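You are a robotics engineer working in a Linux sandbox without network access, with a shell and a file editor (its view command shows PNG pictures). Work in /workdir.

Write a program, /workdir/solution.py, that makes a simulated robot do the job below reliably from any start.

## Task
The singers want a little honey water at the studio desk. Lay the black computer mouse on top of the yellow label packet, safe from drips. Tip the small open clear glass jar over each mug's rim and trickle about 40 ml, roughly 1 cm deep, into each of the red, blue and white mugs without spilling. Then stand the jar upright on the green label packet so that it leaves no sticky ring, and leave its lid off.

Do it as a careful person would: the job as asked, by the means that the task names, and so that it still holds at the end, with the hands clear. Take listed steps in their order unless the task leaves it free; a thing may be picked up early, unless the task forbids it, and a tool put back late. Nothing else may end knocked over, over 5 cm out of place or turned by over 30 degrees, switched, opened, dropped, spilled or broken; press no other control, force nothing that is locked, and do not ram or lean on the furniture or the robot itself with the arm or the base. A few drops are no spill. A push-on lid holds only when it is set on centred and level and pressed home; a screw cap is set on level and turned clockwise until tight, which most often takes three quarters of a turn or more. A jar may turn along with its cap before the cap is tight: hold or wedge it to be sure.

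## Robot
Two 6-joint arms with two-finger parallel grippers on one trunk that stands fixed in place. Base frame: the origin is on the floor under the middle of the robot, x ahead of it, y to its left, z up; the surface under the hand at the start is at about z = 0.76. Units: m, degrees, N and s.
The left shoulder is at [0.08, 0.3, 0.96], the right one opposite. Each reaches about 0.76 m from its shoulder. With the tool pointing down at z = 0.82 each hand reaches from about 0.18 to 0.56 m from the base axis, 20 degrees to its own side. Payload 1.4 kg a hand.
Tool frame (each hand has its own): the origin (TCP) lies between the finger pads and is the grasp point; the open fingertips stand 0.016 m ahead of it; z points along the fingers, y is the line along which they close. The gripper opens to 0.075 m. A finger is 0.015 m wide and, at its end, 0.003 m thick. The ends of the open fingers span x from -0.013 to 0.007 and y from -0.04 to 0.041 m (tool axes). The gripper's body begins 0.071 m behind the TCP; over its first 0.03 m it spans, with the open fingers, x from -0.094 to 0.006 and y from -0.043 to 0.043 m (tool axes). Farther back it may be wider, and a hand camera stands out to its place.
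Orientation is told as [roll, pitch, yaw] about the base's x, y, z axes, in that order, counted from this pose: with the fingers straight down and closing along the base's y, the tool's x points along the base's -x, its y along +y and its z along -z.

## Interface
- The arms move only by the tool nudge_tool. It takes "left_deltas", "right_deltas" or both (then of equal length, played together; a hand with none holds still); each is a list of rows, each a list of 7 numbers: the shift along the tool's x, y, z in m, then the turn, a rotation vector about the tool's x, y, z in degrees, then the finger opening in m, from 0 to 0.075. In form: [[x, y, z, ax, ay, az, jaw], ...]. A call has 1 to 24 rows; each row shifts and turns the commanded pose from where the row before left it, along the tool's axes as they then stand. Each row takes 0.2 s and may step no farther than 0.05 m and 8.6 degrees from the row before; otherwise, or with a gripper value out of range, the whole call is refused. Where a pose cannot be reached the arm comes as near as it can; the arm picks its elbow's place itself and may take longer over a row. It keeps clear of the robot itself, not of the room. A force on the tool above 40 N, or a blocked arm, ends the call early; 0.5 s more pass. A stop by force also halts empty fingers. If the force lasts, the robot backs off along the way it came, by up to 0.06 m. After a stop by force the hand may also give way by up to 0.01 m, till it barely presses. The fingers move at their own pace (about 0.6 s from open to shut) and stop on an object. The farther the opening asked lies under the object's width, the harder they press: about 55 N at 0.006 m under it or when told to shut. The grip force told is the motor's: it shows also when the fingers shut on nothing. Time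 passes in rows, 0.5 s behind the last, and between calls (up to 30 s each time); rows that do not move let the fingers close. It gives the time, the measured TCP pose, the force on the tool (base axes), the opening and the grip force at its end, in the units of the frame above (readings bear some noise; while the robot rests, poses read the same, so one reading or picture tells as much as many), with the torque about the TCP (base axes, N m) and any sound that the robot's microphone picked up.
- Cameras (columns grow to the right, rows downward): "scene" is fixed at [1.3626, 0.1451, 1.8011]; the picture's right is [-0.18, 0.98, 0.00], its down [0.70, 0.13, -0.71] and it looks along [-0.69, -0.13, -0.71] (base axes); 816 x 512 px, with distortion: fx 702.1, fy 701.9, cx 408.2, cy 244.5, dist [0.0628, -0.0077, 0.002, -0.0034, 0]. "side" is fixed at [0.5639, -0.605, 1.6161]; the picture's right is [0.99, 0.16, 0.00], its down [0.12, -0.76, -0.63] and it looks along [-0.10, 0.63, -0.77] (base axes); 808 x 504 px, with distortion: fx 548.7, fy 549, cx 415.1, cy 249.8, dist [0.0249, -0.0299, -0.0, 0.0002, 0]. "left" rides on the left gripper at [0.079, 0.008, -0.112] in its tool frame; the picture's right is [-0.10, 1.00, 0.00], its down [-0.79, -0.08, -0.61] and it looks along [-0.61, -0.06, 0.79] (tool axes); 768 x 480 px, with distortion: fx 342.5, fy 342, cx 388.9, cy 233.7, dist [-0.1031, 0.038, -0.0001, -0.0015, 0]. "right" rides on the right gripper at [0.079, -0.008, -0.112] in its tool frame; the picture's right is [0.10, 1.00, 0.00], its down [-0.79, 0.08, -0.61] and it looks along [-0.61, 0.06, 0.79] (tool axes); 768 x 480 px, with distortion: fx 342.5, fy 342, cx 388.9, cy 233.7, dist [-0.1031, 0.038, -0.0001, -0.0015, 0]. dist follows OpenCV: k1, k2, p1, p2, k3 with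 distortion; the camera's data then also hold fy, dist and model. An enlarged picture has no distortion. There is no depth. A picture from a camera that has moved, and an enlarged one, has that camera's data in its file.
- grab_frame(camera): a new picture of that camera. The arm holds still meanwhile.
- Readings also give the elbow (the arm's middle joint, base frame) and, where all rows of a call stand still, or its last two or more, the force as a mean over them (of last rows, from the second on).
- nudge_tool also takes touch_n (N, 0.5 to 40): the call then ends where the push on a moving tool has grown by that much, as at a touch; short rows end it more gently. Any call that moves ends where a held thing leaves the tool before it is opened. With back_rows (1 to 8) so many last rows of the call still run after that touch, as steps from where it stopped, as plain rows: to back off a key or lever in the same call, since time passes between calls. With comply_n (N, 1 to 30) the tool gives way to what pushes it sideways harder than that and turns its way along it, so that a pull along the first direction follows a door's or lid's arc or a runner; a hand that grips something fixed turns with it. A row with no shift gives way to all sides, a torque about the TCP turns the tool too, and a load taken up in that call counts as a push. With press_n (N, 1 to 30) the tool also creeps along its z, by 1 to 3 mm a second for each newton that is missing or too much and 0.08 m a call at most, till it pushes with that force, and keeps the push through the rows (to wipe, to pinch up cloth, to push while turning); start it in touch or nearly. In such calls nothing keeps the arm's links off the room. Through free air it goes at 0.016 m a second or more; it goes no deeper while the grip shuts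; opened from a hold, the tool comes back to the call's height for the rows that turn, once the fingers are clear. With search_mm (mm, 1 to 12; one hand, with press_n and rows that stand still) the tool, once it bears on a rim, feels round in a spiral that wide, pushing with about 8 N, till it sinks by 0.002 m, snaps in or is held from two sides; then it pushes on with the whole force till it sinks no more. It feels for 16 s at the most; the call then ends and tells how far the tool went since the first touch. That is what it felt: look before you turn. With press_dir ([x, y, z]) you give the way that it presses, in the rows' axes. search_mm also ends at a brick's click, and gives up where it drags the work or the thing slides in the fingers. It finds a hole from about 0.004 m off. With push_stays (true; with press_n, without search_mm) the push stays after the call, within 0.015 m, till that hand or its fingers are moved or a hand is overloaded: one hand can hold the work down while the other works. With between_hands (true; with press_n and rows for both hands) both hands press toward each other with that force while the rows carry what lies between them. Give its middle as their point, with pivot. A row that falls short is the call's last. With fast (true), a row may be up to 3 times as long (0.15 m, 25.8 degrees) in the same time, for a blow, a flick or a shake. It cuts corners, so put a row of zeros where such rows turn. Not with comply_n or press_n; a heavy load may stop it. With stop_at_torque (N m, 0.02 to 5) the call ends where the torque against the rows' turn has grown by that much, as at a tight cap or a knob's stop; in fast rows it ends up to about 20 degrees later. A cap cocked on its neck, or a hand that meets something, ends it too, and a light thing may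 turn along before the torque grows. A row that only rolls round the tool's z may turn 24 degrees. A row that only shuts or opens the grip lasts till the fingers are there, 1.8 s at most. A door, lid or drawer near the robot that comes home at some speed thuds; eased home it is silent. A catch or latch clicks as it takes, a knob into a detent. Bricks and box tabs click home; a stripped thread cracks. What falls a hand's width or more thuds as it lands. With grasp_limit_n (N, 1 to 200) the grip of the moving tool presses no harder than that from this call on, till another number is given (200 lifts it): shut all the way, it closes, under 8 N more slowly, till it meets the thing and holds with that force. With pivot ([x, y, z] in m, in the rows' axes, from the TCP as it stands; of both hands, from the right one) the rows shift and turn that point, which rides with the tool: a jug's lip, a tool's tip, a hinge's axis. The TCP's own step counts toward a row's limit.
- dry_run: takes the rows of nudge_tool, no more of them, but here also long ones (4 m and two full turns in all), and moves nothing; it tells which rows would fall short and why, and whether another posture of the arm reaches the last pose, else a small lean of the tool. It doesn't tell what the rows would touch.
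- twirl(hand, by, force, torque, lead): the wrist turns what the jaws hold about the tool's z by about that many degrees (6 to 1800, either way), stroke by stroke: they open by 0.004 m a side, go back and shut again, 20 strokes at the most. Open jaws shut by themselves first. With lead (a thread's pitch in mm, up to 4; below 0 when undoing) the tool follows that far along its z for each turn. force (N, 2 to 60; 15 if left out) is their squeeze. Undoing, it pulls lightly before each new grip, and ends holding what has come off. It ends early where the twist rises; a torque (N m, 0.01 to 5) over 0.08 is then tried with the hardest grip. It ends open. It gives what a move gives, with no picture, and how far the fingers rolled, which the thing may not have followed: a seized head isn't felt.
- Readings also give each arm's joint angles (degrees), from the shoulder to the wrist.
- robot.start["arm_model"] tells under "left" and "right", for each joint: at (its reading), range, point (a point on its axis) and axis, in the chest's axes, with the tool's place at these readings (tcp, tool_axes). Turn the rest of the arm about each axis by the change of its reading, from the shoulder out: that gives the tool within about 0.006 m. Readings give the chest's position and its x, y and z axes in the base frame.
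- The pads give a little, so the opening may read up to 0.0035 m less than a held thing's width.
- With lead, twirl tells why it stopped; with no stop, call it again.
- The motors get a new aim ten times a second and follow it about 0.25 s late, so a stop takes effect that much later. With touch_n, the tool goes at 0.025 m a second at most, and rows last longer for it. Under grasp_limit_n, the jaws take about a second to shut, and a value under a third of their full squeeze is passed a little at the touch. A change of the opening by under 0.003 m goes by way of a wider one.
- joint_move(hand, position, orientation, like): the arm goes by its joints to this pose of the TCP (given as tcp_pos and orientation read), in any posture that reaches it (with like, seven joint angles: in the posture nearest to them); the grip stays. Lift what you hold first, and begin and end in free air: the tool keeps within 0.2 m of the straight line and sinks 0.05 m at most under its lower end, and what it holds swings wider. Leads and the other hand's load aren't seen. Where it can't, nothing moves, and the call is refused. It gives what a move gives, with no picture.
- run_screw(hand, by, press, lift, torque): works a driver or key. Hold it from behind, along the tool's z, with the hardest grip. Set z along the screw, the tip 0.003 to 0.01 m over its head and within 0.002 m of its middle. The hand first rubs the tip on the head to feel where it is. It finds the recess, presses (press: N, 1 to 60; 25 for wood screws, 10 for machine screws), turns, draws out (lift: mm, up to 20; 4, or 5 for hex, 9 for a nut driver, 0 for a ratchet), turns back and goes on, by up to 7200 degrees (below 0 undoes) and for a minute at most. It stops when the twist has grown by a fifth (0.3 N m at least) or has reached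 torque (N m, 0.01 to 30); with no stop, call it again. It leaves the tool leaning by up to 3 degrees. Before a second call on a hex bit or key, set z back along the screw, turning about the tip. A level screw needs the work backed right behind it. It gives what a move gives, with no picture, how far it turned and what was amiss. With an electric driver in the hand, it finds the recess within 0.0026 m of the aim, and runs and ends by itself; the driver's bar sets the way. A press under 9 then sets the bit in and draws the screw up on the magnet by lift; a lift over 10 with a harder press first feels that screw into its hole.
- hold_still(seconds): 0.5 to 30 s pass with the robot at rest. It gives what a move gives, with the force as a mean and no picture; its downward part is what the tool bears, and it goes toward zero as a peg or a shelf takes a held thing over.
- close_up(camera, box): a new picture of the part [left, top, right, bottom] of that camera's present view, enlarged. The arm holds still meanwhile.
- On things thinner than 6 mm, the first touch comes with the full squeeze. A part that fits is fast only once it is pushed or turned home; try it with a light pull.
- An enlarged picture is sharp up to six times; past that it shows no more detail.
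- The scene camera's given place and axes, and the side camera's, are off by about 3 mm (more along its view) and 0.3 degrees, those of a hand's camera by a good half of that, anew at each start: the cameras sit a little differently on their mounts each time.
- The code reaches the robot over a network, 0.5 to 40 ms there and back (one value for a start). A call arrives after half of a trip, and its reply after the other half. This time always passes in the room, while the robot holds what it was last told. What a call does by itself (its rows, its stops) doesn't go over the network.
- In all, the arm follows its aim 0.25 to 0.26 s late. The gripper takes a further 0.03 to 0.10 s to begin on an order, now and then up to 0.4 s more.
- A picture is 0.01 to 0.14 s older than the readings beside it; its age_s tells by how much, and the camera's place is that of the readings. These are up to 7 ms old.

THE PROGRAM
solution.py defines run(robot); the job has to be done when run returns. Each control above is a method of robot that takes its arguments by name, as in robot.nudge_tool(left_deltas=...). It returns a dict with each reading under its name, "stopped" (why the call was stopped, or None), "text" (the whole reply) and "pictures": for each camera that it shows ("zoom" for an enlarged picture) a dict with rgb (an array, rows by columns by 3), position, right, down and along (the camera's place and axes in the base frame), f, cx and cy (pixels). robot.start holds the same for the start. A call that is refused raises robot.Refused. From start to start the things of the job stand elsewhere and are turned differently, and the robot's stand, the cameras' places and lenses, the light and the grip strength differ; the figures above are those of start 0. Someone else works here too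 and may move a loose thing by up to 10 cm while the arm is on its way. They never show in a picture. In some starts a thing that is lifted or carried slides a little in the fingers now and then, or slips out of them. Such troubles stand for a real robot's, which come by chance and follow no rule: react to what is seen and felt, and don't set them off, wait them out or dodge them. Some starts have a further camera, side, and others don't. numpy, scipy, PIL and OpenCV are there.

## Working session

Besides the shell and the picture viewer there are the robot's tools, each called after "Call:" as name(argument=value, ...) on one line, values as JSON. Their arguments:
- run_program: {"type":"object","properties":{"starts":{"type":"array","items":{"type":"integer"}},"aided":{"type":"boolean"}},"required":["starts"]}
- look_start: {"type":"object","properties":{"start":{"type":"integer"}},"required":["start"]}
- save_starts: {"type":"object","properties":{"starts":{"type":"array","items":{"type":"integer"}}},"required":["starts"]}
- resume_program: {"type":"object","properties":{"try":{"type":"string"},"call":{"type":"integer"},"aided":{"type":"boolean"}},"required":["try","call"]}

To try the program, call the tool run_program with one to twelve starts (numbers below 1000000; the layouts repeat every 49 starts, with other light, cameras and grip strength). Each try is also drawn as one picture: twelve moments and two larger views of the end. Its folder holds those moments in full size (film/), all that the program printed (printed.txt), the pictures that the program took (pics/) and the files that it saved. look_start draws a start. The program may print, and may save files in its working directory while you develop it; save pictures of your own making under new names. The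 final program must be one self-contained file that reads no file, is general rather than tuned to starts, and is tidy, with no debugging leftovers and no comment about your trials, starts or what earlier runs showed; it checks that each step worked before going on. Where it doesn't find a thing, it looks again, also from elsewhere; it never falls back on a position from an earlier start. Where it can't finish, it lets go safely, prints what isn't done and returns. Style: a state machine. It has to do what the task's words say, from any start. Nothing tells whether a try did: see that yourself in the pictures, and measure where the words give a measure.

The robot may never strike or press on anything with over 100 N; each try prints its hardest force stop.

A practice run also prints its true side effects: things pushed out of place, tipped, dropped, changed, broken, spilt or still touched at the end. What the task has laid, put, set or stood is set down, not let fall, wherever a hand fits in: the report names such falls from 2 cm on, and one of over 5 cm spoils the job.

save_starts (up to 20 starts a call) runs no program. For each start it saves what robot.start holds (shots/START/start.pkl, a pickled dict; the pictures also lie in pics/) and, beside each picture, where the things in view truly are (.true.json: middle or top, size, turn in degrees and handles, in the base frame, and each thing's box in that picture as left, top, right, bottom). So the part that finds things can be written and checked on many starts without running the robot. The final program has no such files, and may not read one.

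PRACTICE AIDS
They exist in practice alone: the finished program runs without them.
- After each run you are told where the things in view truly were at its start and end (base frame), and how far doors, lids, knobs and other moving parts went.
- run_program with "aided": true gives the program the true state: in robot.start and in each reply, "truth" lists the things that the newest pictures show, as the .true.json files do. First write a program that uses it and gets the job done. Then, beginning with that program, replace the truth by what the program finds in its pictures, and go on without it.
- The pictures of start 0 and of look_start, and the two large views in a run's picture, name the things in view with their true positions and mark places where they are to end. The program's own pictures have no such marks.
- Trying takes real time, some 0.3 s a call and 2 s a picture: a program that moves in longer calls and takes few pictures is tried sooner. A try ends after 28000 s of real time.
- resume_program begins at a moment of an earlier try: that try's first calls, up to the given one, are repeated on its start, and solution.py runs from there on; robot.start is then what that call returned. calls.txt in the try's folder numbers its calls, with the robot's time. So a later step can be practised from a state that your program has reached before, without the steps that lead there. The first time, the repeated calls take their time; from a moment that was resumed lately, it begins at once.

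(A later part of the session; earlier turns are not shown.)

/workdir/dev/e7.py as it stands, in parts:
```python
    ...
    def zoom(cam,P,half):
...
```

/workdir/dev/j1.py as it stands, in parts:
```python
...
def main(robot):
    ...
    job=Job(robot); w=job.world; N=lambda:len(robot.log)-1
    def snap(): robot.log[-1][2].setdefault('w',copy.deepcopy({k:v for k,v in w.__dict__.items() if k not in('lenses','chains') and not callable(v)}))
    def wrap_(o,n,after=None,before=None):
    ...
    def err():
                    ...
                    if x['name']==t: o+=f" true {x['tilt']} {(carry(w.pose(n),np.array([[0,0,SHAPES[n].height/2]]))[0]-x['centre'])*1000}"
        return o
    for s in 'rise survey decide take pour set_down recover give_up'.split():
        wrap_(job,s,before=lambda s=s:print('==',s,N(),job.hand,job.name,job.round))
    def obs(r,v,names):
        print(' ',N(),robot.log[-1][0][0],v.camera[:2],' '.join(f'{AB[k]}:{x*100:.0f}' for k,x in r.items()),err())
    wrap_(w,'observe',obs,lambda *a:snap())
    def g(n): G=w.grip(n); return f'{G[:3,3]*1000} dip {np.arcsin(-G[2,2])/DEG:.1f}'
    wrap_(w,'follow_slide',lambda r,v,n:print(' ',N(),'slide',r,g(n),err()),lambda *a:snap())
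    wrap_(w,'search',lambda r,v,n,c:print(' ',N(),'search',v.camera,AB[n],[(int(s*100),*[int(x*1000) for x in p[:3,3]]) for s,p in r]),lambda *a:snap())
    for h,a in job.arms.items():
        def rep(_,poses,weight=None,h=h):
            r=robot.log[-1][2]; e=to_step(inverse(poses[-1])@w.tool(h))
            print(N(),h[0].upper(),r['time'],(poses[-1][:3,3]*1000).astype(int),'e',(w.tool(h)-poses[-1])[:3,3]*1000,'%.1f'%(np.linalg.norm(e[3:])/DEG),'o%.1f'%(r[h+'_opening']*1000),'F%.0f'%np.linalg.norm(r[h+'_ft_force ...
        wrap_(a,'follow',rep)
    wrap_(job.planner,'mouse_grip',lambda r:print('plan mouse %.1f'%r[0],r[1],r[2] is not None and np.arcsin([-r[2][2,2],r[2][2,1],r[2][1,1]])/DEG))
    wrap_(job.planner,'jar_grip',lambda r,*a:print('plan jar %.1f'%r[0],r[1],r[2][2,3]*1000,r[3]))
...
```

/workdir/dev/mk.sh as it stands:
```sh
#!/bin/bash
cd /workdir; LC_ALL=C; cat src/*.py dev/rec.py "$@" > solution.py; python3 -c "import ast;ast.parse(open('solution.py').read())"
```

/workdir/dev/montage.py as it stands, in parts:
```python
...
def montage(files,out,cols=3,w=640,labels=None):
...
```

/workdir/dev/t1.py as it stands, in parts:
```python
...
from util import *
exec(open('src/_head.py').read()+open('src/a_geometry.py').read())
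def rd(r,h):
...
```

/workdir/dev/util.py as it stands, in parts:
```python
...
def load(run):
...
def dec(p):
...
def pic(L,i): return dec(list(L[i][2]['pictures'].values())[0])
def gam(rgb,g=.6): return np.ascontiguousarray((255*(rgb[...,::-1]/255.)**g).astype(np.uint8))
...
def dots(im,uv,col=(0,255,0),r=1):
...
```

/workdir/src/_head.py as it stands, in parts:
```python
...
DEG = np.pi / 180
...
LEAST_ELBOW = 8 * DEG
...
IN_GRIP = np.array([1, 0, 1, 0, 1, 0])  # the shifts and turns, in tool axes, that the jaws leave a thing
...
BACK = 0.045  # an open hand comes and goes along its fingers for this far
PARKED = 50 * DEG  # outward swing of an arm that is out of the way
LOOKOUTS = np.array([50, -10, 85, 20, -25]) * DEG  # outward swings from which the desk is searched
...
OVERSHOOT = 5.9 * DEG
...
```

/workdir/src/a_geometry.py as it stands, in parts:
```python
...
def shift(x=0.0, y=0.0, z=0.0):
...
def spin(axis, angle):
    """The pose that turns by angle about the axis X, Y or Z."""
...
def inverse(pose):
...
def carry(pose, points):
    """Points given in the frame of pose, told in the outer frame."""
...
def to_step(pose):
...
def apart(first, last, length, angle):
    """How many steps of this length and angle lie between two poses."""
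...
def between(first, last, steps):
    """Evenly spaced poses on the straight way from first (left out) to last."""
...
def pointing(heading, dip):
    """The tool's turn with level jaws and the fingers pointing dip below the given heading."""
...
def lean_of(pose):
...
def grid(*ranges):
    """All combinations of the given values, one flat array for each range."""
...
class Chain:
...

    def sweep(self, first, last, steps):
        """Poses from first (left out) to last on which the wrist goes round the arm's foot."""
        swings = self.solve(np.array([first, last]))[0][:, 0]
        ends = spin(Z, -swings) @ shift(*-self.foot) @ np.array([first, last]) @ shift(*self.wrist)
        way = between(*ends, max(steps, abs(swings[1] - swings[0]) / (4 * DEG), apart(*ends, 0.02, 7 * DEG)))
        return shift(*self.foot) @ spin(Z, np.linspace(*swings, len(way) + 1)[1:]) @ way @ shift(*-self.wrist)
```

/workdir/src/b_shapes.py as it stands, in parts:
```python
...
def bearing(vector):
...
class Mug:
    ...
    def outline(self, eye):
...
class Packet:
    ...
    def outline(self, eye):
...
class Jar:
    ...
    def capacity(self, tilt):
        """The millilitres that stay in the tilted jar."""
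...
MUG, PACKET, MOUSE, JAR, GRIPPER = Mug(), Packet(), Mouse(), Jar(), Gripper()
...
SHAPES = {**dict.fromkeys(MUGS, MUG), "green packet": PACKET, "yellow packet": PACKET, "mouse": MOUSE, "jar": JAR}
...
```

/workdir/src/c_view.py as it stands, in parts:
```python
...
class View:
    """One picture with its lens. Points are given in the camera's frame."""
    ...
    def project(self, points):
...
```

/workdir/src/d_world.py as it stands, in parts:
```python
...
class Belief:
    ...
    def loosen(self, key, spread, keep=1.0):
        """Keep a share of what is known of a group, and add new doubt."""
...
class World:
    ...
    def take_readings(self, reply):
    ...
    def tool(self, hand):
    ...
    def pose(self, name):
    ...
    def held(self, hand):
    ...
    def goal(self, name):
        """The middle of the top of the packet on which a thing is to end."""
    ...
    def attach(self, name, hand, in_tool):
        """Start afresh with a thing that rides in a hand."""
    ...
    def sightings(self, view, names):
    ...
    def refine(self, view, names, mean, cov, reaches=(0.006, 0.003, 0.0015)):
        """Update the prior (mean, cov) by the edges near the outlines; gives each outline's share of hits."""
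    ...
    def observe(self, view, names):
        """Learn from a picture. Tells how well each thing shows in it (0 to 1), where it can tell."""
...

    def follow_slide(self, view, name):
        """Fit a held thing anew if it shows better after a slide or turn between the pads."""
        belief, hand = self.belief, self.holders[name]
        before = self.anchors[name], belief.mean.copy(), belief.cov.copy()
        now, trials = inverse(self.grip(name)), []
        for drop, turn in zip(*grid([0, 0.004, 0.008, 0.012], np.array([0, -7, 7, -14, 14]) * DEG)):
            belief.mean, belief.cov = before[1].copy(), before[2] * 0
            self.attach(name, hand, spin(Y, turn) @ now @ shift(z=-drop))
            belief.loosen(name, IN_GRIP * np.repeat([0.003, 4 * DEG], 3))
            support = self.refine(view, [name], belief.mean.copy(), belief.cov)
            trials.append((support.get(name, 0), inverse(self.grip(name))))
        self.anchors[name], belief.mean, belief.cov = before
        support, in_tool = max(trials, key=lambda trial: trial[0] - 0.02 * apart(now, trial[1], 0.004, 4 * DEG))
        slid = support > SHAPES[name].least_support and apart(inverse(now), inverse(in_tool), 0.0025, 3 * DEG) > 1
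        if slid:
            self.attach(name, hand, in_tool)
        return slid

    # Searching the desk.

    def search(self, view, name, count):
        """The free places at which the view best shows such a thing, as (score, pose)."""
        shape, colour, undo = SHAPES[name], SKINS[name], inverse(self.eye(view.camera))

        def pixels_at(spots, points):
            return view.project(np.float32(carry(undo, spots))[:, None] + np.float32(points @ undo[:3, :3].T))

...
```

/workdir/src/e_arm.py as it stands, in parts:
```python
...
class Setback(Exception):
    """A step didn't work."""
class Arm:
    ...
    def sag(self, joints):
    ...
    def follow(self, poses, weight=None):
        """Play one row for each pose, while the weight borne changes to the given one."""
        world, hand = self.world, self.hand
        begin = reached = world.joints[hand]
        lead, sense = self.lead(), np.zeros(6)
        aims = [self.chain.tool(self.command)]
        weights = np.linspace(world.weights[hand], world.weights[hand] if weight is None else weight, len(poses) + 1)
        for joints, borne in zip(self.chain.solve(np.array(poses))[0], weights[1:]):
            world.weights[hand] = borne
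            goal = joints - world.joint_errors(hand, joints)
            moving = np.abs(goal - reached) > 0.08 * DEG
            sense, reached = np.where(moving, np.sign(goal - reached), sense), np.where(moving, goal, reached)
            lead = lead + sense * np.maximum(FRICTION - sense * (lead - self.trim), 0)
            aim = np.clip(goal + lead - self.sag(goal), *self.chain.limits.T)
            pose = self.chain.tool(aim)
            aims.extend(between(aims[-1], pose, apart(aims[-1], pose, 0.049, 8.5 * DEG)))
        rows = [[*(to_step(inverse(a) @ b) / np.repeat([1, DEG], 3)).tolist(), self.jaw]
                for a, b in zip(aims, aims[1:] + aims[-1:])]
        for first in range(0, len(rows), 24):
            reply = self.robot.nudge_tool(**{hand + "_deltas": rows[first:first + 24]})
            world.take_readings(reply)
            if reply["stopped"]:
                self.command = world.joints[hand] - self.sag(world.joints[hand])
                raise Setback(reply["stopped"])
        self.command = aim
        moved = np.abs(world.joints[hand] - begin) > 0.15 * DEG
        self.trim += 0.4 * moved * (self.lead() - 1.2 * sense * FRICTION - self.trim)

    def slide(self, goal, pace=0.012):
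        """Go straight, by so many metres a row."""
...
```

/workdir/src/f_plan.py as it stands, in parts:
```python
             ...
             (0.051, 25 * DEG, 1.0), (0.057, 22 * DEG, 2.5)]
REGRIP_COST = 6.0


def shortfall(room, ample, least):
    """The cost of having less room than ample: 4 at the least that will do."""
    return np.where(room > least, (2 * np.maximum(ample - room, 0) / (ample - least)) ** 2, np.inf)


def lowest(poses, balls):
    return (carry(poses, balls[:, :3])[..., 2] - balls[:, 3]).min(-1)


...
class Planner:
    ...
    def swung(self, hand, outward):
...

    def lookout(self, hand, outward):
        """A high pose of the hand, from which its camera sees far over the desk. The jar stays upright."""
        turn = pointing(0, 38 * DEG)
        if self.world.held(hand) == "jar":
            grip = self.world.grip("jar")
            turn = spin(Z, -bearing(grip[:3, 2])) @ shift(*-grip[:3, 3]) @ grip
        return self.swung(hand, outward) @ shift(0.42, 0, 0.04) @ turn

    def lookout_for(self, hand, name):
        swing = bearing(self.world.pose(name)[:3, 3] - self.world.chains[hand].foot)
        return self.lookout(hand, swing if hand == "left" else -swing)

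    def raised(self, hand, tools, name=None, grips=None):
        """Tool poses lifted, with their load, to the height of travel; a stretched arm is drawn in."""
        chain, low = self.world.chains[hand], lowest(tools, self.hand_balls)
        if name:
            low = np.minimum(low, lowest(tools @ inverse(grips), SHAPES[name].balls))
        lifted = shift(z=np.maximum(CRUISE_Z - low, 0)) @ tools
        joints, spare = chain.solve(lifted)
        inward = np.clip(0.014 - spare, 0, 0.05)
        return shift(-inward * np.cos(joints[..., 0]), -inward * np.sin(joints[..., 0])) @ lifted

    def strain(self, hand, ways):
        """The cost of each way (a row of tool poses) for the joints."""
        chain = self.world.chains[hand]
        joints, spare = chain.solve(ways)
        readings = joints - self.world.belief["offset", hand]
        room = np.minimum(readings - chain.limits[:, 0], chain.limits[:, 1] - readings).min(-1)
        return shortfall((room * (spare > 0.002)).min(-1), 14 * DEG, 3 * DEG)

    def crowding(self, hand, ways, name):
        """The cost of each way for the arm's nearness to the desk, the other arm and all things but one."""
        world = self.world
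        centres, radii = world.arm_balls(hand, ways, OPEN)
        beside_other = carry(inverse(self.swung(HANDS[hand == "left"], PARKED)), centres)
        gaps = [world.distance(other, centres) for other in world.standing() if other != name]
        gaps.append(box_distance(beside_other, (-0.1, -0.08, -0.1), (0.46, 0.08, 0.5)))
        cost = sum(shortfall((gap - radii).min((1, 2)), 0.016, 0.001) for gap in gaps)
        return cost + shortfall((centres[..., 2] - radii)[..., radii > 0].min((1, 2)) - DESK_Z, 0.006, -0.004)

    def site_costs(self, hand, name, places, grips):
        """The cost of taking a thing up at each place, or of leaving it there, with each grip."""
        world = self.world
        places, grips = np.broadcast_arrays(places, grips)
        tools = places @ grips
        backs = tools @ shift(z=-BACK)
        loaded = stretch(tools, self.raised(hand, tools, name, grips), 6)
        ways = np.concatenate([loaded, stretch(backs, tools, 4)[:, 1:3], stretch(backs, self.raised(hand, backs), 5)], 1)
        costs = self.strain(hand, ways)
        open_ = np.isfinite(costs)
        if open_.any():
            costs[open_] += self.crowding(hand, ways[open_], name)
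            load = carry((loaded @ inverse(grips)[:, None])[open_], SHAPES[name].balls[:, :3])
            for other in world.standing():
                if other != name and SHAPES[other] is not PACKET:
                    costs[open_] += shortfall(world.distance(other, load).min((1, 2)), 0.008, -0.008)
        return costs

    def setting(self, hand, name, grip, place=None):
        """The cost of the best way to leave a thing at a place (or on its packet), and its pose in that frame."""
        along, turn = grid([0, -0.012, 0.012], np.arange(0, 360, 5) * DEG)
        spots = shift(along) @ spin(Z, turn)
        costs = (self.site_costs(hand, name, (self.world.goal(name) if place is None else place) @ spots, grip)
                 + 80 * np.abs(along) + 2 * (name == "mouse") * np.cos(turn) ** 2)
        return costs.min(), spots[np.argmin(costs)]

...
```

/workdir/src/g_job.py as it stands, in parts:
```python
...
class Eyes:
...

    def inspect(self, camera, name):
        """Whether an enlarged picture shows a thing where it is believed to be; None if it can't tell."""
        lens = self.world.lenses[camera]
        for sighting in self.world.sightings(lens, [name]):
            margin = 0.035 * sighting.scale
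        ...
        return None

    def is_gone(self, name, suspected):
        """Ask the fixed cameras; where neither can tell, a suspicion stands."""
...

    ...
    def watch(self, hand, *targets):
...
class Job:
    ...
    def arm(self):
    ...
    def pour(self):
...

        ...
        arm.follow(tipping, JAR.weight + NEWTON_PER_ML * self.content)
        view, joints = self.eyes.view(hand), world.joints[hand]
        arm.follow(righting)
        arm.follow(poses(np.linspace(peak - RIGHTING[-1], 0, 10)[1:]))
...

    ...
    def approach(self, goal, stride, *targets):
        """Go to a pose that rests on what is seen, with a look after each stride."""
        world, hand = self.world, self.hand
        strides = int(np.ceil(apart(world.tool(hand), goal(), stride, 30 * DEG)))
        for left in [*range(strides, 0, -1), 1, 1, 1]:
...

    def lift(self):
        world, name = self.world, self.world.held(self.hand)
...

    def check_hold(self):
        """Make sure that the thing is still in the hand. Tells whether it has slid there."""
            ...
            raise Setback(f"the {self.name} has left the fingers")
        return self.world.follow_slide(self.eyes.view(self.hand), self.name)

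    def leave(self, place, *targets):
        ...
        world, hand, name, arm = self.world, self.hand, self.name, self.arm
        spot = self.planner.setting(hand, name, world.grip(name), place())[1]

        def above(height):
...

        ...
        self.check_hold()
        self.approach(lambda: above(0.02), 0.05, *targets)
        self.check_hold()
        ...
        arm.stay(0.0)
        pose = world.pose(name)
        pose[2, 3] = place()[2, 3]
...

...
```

```bash
cd /workdir && cat > dev/v10.py <<'E'
from lib import *
ims=[];lb=[]
for run,idx in (('009_start196',None),('010_start49',None)):
    L=load(run); held=False; I=[]
    for i,(n,k,r) in enumerate(L):
        if 'right_opening' in r: held=r['right_opening']<.072
        if held and n=='grab_frame' and k['camera']=='right' and 'dbg' in r: I.append(i)
    print(run,I); d=L[I[0]][2]['dbg']; T=inverse(d['eye'])@d['poses']['jar']
    for i in [I[int(x)] for x in np.linspace(0,len(I)-1,6)]:
        v=View('right',pic(L,i)); im=gam(v.rgb); p,t=JAR.outline(inverse(T)[:3,3]); dots(im,v.project(carry(T,p)))
        ims.append(im[70:370,150:630]); lb.append(f'{run} {i}')
for f in ('045','052','056'):
    for g in glob.glob(f'runs/011_start0/pics/{f}_*.png'): ims.append(gam(cv2.imread(g)[...,::-1])); lb.append(g[-14:])
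montage(ims,'out/m1.png',4,420,lb)
E
python3 dev/v10.py
```

```text
009_start196 [22, 25, 28, 30, 32, 39, 41, 44, 46, 48, 55, 57, 60, 62, 64, 71, 73, 77, 79, 83]
010_start49 [22, 25, 28, 30, 32, 36, 39, 41, 43, 47, 50, 52, 54, 58, 61, 63, 67]
```

View /workdir/out/m1.png

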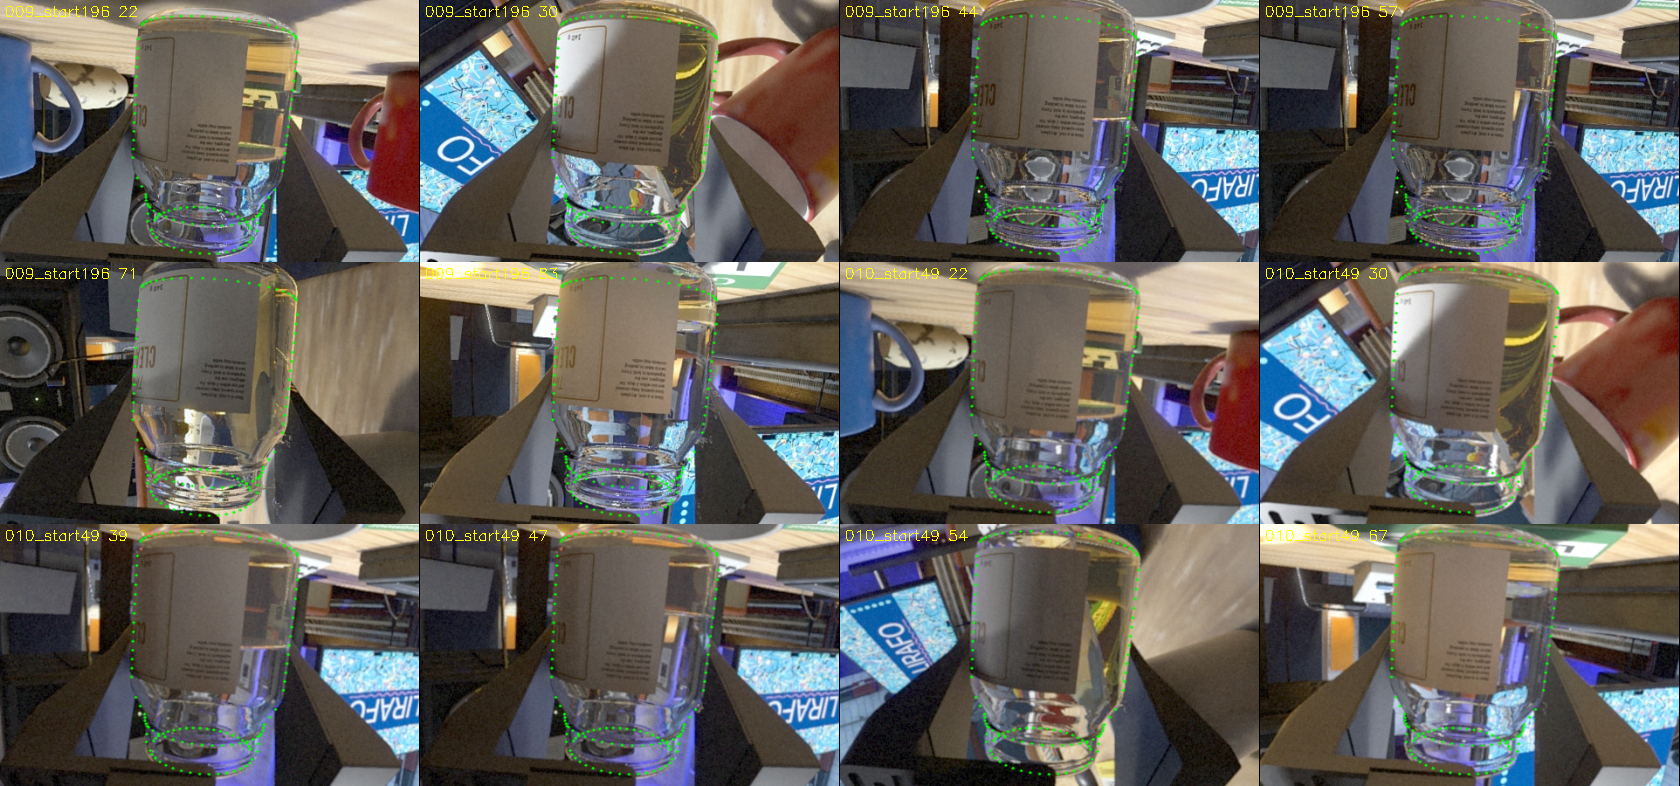

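```bash
cd /workdir && cat > dev/ed.py <<'E'
def sub(f,a,b,c=1):
    f='/workdir/'+f; s=open(f).read(); assert a in s,(f,a); open(f,'w').write(s.replace(a,b,c))
def span(f,a,z,b):
    f='/workdir/'+f; s=open(f).read(); i=s.index(a); j=s.index(z,i) if z else len(s); open(f,'w').write(s[:i]+b+s[j:])
E
cd dev && python3 - <<'E'
from ed import *
span('src/d_world.py','    def follow_slide','    # Searching the desk.','''    def follow_slide(self, view):
        """Fit the held jar anew, and tell whether it has moved between the pads.

        The hand's own camera shows a shift well; a turn shows only from afar."""
        belief, hand = self.belief, self.holders["jar"]
        before = self.anchors["jar"], belief.mean, belief.cov
        now, trials = inverse(self.grip("jar")), []
        if view.camera == hand:
            guesses, spread = now @ shift(z=-np.arange(0, 0.022, 0.004)), np.repeat([0.004, 0], 3)
        else:
            guesses, spread = spin(Y, np.arange(-18, 19, 6) * DEG) @ now, np.repeat([0, 5 * DEG], 3)
        for guess in guesses:
            self.anchors["jar"], belief.mean, belief.cov = guess, *before[1:]
            belief.loosen("jar", IN_GRIP * spread, keep=0)
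            mean, cov = belief.mean, belief.cov
            if view.camera != hand:
                self.snap(view, "jar")
            support = self.refine(view, ["jar"], mean, cov).get("jar", 0)
            trials.append((support, apart(inverse(now), self.grip("jar"), 0.003, 4 * DEG), inverse(self.grip("jar"))))
        self.anchors["jar"], belief.mean, belief.cov = before
        support, change, in_tool = max(trials, key=lambda trial: trial[0] - 0.02 * trial[1])
        slid = support > JAR.least_support and change > 1
        if slid:
            self.attach("jar", hand, in_tool)
        return slid

''')
f='src/f_plan.py'
span(f,'def shortfall','def lowest','''def shortfall(room, ample, least):
    """The cost of having less room than ample; it climbs steeply near the least that will do."""
    lack = np.clip((ample - room) / (ample - least), 0, 1)
    return np.where(room > least, 4 * lack ** 2 + 30 * lack ** 8, np.inf)


''')
span(f,'    def lookout(','    def lookout_for','''    def lookout(self, hand, outward):
        """A high pose of the hand, from which its camera sees the desk. The jar stays upright."""
        if self.world.held(hand) != "jar":
            return self.swung(hand, outward) @ shift(0.33, 0, 0.04) @ pointing(0, 70 * DEG)
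        grip = self.world.grip("jar")
        return (self.swung(hand, outward) @ shift(0.42, 0, 0.03)
                @ spin(Z, -bearing(grip[:3, 2])) @ shift(*-grip[:3, 3]) @ grip)

''')
sub(f,'(0.46, 0.08, 0.5)','(0.38, 0.08, 0.5)')
span(f,'        room = np.minimum(readings','    def crowding','''        rooms = np.delete(np.concatenate([readings - chain.limits[:, 0], chain.limits[:, 1] - readings], -1), 2, -1)
        return shortfall(rooms.min((1, 2)), 14 * DEG, 0) + shortfall(spare.min(1), 0.022, -0.003)

''')
sub(f,'np.clip(0.014 - spare, 0, 0.05)','np.clip(0.02 - spare, 0, 0.05)')
sub(f,'0.016, 0.001)','0.016, -0.002)'); sub(f,'0.006, -0.004)','0.006, -0.006)'); sub(f,'0.008, -0.008)','0.008, -0.012)')
span(f,'        along, turn = grid([0, -0.012','        return costs.min(), spots','''        leans = [0, -4 * DEG, 4 * DEG] if self.world.held(hand) else [0]
        along, turn, lean = grid([0, -0.012, 0.012], np.arange(0, 360, 5) * DEG, leans)
        spots = shift(along) @ spin(Z, turn) @ grip @ spin(Y, lean) @ inverse(grip)
        costs = (self.site_costs(hand, name, (self.world.goal(name) if place is None else place) @ spots, grip)
                 + 80 * np.abs(along) + np.abs(lean) / DEG + 2 * (name == "mouse") * np.cos(turn) ** 2)
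''')
sub('src/e_arm.py','''            aim = np.clip(goal + lead - self.sag(goal), *self.chain.limits.T)
''','''            aim = self.chain.confine(goal + lead - self.sag(goal))
''')
sub('src/a_geometry.py','    def sweep(','''    def confine(self, joints):
        """Joint angles within the limits; an elbow that is too straight is bent so that the tool hardly moves."""
        bend = max(LEAST_ELBOW - joints[2], 0)
        return np.clip(joints + bend * np.array([0, -0.49, 1, -0.51, 0, 0]), *self.limits.T)

    def sweep(''')
f='src/g_job.py'
span(f,'    def inspect(','    def is_gone','''    def zoom(self, camera, name):
        """An enlarged view of a thing, or None where it is hidden from the camera."""
        lens = self.world.lenses[camera]
        for sighting in self.world.sightings(lens, [name]):
            margin = 0.035 * sighting.scale
            corners = np.clip([sighting.pixels.min(0) - margin, sighting.pixels.max(0) + margin], 0, lens.size)
            reply = self.robot.close_up(camera=camera, box=corners.astype(int).ravel().tolist())
            return View(camera, reply["pictures"]["zoom"])
        return None

    def inspect(self, camera, name):
        """Whether an enlarged view shows a thing where it is believed to be; None if it can't tell."""
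        view = self.zoom(camera, name)
        support = view and self.world.observe(view, [name]).get(name)
        return None if support is None else support > SHAPES[name].least_support + 0.06

    def jar_slid(self, hand):
        views = (self.zoom(camera, "jar") for camera in self.world.fixed)
        turned = next((self.world.follow_slide(view) for view in views if view), False)
        return self.world.follow_slide(self.view(hand)) or turned

''')
sub(f,'return self.world.follow_slide(self.eyes.view(self.hand), self.name)','return self.name == "jar" and self.eyes.jar_slid(self.hand)')
span(f,'        strides = int(np.ceil','    def lift(','''
        def miss():
            return np.max(np.abs(to_step(inverse(world.tool(hand)) @ goal())) / NEAR_ENOUGH)

        strides = int(np.ceil(apart(world.tool(hand), goal(), stride, 30 * DEG)))
        for left in [*range(strides, 0, -1), 1, 1]:
            if miss() > 1:
                self.way_back.append(world.tool(hand))
                self.arm.slide(between(world.tool(hand), goal(), left)[0])
                self.eyes.watch(hand, *targets)
        if miss() > 3:
            raise Setback("the hand didn't get to its place")

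''')
sub('src/_head.py','PARKED = ','NEAR_ENOUGH = np.array([0.004, 0.002, 0.004, 2 * DEG, 2 * DEG, 2 * DEG])  # in tool axes\nPARKED = ')
sub(f,'''        spot = self.planner.setting(hand, name, world.grip(name), place())[1]
''','''        cost, spot = self.planner.setting(hand, name, world.grip(name), place())
        if not np.isfinite(cost):
            raise Setback(f"no way to set the {name} down")
''')
span(f,'        self.approach(lambda: above(0.02)','        pose = world.pose(name)','''        self.approach(lambda: above(0.014), 0.05, *targets)
        self.check_hold()
        arm.slide(above(-0.002), 0.003)
        arm.follow([above(-0.003)] * 3, 0.0)
''')
sub(f,'''        view, joints = self.eyes.view(hand), world.joints[hand]
''','''        self.served[colour] += self.content - JAR.capacity(lean_of(world.pose("jar")) - OVERSHOOT)
''')
sub('dev/j1.py',"copy.deepcopy({k:v for k,v in w.__dict__.items() if k not in('lenses','chains') and not callable(v)})","copy.deepcopy({k:(v.__dict__ if k=='belief' else v) for k,v in w.__dict__.items() if k not in('lenses','chains') and not callable(v)})")
sub('dev/j1.py',"lambda r,v,n:print(' ',N(),'slide',r,g(n),err())","lambda r,v:print(' ',N(),'slide',v.camera,r,g('jar'),err())")
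E
cd /workdir; (python3 dev/t7.py "range(0,18)" > out/a.txt & python3 dev/t7.py "range(18,36)" > out/b.txt; wait); cat out/a.txt out/b.txt | sed 's/ roll/ r/;s/ skew/ s/;s/ piano/ p/'
```

```text
0 M 1.8 l dip 75 r 0 s 0 set 1.8 @-90 p 184 | J 1.0 r n3 z44 take 0.0 set 1.0 (0.0 +1 15 98 0)(0.0 +1 15 98 0)(0.0 +1 15 98 0) 6s
1 M 3.5 l dip 40 r 0 s 0 set 1.8 @-90 p 36 | J 1.9 r n3 z51 take 0.0 set 0.0 (0.8 -1 15 86 8)(0.0 +1 15 98 0)(0.0 +1 15 98 0) 5s
2 M 1.8 l dip 75 r 0 s 0 set 1.8 @90 p 134 | J 4.3 r n3 z51 take 0.0 set 0.0 (3.3 -1 9 92 16)(0.0 +1 15 98 0)(0.0 +1 15 98 0) 6s
3 M 1.9 l dip 70 r 0 s 0 set 1.9 @90 p 159 | J 0.0 r n3 z44 take 0.0 set 0.0 (0.0 +1 15 92 0)(0.0 +1 15 98 0)(0.0 +1 15 98 0) 6s
4 M 1.8 l dip 75 r 0 s 0 set 1.8 @-90 p nan | J 1.4 r n3 z44 take 0.0 set 0.0 (1.4 +1 9 86 8)(0.0 +1 15 98 0)(0.0 +1 15 98 0) 6s
5 M 2.0 l dip 70 r 0 s 0 set 1.8 @90 p nan | J 1.4 l n3 z44 take 0.0 set 0.0 (0.8 +1 15 86 8)(0.5 +1 15 80 0)(0.0 +1 15 98 0) 6s
6 M 1.8 l dip 75 r 0 s 0 set 1.8 @90 p 83 | J 1.0 l n3 z44 take 0.0 set 0.0 (0.9 +1 15 86 8)(0.0 +1 15 86 0)(0.0 +1 15 92 0) 6s
7 M 1.8 l dip 75 r 0 s 0 set 1.8 @-90 p 167 | J 2.9 r n3 z51 take 0.0 set 0.0 (1.8 -1 9 86 8)(0.0 +1 15 98 0)(0.0 +1 15 98 0) 8s
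8 M 3.0 l dip 74 r 4 s 0 set 2.1 @95 p 3 | J 0.7 r n3 z44 take 0.0 set 0.0 (0.6 -1 15 86 8)(0.0 +1 15 98 0)(0.0 +1 15 98 0) 7s
9 M 1.8 l dip 75 r 0 s 0 set 1.8 @90 p 99 | J 0.1 r n3 z44 take 0.0 set 0.0 (0.0 +1 15 98 0)(0.0 +1 15 98 0)(0.0 +1 15 92 0) 8s
10 M 1.8 l dip 75 r 0 s 0 set 1.8 @90 p 70 | J 4.2 r n3 z51 take 0.0 set 0.0 (3.2 +1 9 92 16)(0.0 +1 15 98 0)(0.0 +1 15 86 0) 7s
11 M 1.8 l dip 75 r 0 s 0 set 1.8 @-90 p 89 | J 0.2 r n3 z44 take 0.0 set 0.0 (0.0 +1 15 98 0)(0.0 +1 15 98 0)(0.0 +1 15 98 0) 7s
12 M 1.8 l dip 75 r 0 s 0 set 1.8 @-90 p 21 | J 0.1 l n3 z44 take 0.0 set 0.0 (0.0 +1 15 98 0)(0.0 +1 15 98 0)(0.0 +1 15 98 0) 6s
13 M 1.8 l dip 75 r 0 s 0 set 1.8 @90 p 143 | J 0.3 l n3 z44 take 0.0 set 0.0 (0.0 +1 15 98 0)(0.0 +1 15 98 0)(0.0 +1 15 98 0) 7s
14 M 2.1 l dip 75 r 0 s 0 set 1.9 @-90 p 117 | J 5.4 r n3 z51 take 0.0 set 0.0 (4.3 -1 9 92 16)(0.0 +1 15 98 0)(0.0 +1 15 98 0) 5s
15 M 4.1 l dip 55 r 4 s 6 set 2.3 @-95 p nan | J 37.6 r n3 z56 take 0.2 set 0.0 (34.8 +1 9 92 16)(0.0 +1 15 92 0)(0.0 +1 15 98 0) 5s
16 M 1.8 l dip 75 r 0 s 0 set 1.8 @-90 p nan | J 0.2 r n3 z44 take 0.0 set 0.0 (0.2 +1 15 80 0)(0.0 +1 15 98 0)(0.0 +1 15 98 0) 7s
17 M 1.8 l dip 75 r 0 s 0 set 1.8 @-90 p nan | J 14.6 l n1 z56 take 0.2 set 0.0 (5.9 +1 9 92 16) 6s
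18 M 1.9 l dip 70 r 0 s 0 set 1.8 @-90 p 50 | J 2.5 r n3 z51 take 0.0 set 0.0 (1.5 -1 9 86 8)(0.0 +1 15 98 0)(0.0 +1 15 98 0) 4s
19 M 3.1 l dip 45 r 0 s 0 set 1.8 @-90 p nan | J 6.0 l n1 z44 take 0.0 set 0.0 (0.0 +1 15 86 0) 3s
20 M 2.2 l dip 65 r 0 s 0 set 2.1 @-95 p nan | J 0.0 r n3 z44 take 0.0 set 0.0 (0.0 +1 15 92 0)(0.0 +1 15 92 0)(0.0 +1 15 98 0) 4s
21 M 2.3 l dip 55 r 0 s 0 set 1.8 @-90 p nan | J 3.5 r n3 z51 take 0.0 set 0.0 (1.1 -1 15 86 8)(1.4 +1 9 86 8)(0.0 +1 15 98 0) 4s
22 M 1.8 l dip 75 r 0 s 0 set 1.8 @90 p nan | J 5.9 l n3 z56 take 0.2 set 0.0 (0.0 +1 15 98 0)(3.1 -1 9 92 16)(0.0 +1 15 86 0) 5s
23 M 1.8 l dip 75 r 0 s 0 set 1.8 @90 p nan | J 0.6 r n3 z44 take 0.0 set 0.0 (0.6 +1 15 86 8)(0.0 +1 15 98 0)(0.0 +1 15 98 0) 7s
24 M 1.8 l dip 75 r 0 s 0 set 1.8 @-90 p nan | J 0.0 r n3 z44 take 0.0 set 0.0 (0.0 +1 15 98 0)(0.0 +1 15 98 0)(0.0 +1 15 98 0) 11s
25 M 1.8 l dip 70 r 0 s 0 set 1.8 @-90 p 99 | J 0.0 r n3 z44 take 0.0 set 0.0 (0.0 +1 15 98 0)(0.0 +1 15 92 0)(0.0 +1 15 98 0) 8s
26 M 1.8 l dip 70 r 0 s 0 set 1.8 @-90 p 70 | J 1.7 l n3 z51 take 0.0 set 0.0 (0.0 +1 15 98 0)(0.6 +1 15 86 8)(0.0 +1 15 92 0) 7s
27 M 1.8 l dip 75 r 0 s 0 set 1.8 @90 p 49 | J 0.0 r n3 z44 take 0.0 set 0.0 (0.0 +1 15 98 0)(0.0 +1 15 98 0)(0.0 +1 15 98 0) 8s
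28 M 2.9 l dip 74 r 4 s 0 set 2.1 @95 p nan | J 4.7 r n3 z51 take 0.2 set 0.0 (3.5 -1 9 92 16)(0.1 -1 15 86 0)(0.0 +1 15 98 0) 7s
29 M 1.8 l dip 75 r 0 s 0 set 1.8 @90 p nan | J 0.0 r n3 z44 take 0.0 set 0.0 (0.0 +1 15 86 0)(0.0 +1 15 98 0)(0.0 +1 15 98 0) 8s
30 M 2.5 l dip 55 r 0 s 0 set 1.8 @-90 p 24 | J 0.0 r n3 z44 take 0.0 set 0.0 (0.0 +1 15 98 0)(0.0 +1 15 98 0)(0.0 +1 15 98 0) 7s
31 M 1.9 l dip 70 r 0 s 0 set 1.8 @90 p nan | J 0.1 r n3 z44 take 0.0 set 0.0 (0.0 +1 15 98 0)(0.0 +1 15 86 0)(0.0 +1 15 98 0) 6s
32 M 1.8 l dip 70 r 0 s 0 set 1.8 @90 p nan | J 0.0 r n3 z44 take 0.0 set 0.0 (0.0 +1 15 98 0)(0.0 +1 15 98 0)(0.0 +1 15 98 0) 6s
33 M 1.8 l dip 70 r 0 s 0 set 1.8 @90 p 87 | J 0.2 r n3 z44 take 0.0 set 0.2 (0.0 +1 15 98 0)(0.0 +1 15 86 0)(0.0 +1 15 98 0) 7s
34 M 2.1 l dip 60 r 0 s 0 set 1.8 @90 p nan | J 1.3 r n3 z44 take 0.0 set 0.0 (1.3 -1 9 86 8)(0.0 +1 15 92 0)(0.0 +1 15 98 0) 5s
35 M 3.0 l dip 74 r -4 s 0 set 2.1 @-95 p nan | J 4.6 l n3 z51 take 0.0 set 0.0 (0.0 +1 15 98 0)(3.5 +1 9 92 16)(0.0 +1 15 98 0) 6s
```

```bash
cd /workdir && sed -i 's/^REGRIP_COST = 6.0/REGRIP_COST = 12.0/' src/f_plan.py && dev/mk.sh dev/j1.py && cat > dev/t10.py <<'E'
from lib import *
from t7 import true_world
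# smoke test of follow_slide on recorded frames
for run in ('009_start196','010_start49'):
    L=load(run); st=dict(L[0][2]); st['pictures']={c:dec(p) for c,p in st['pictures'].items()}; w=World(st); held=False; o=[]
    for i,(n,k,r) in enumerate(L):
        if 'right_opening' in r: held=r['right_opening']<.072; w.take_readings(r)
        if held and n=='grab_frame' and k['camera']=='right' and 'dbg' in r:
            if 'jar' not in w.anchors: d=r['dbg']; w.mounts['right']=w.mounts['right']; w.attach('jar','right',w.mounts['right']@inverse(d['eye'])@d['poses']['jar'])
            t=time.time(); s=w.follow_slide(View('right',pic(L,i)))
            if s or not o: o.append((i,s,w.grip('jar')[:3,3]*1000))
    print(run,o,time.time()-t)
E
python3 dev/t10.py
```

```text
009_start196 [(22, np.False_, array([-2.88,  0.57, 45.53])), (28, np.True_, array([-2.15,  0.58, 48.84])), (46, np.True_, array([-3.56,  0.58, 52.49]))] 0.6562528610229492
010_start49 [(22, np.False_, array([-1.01,  0.13, 49.62]))] 0.6089673042297363
```

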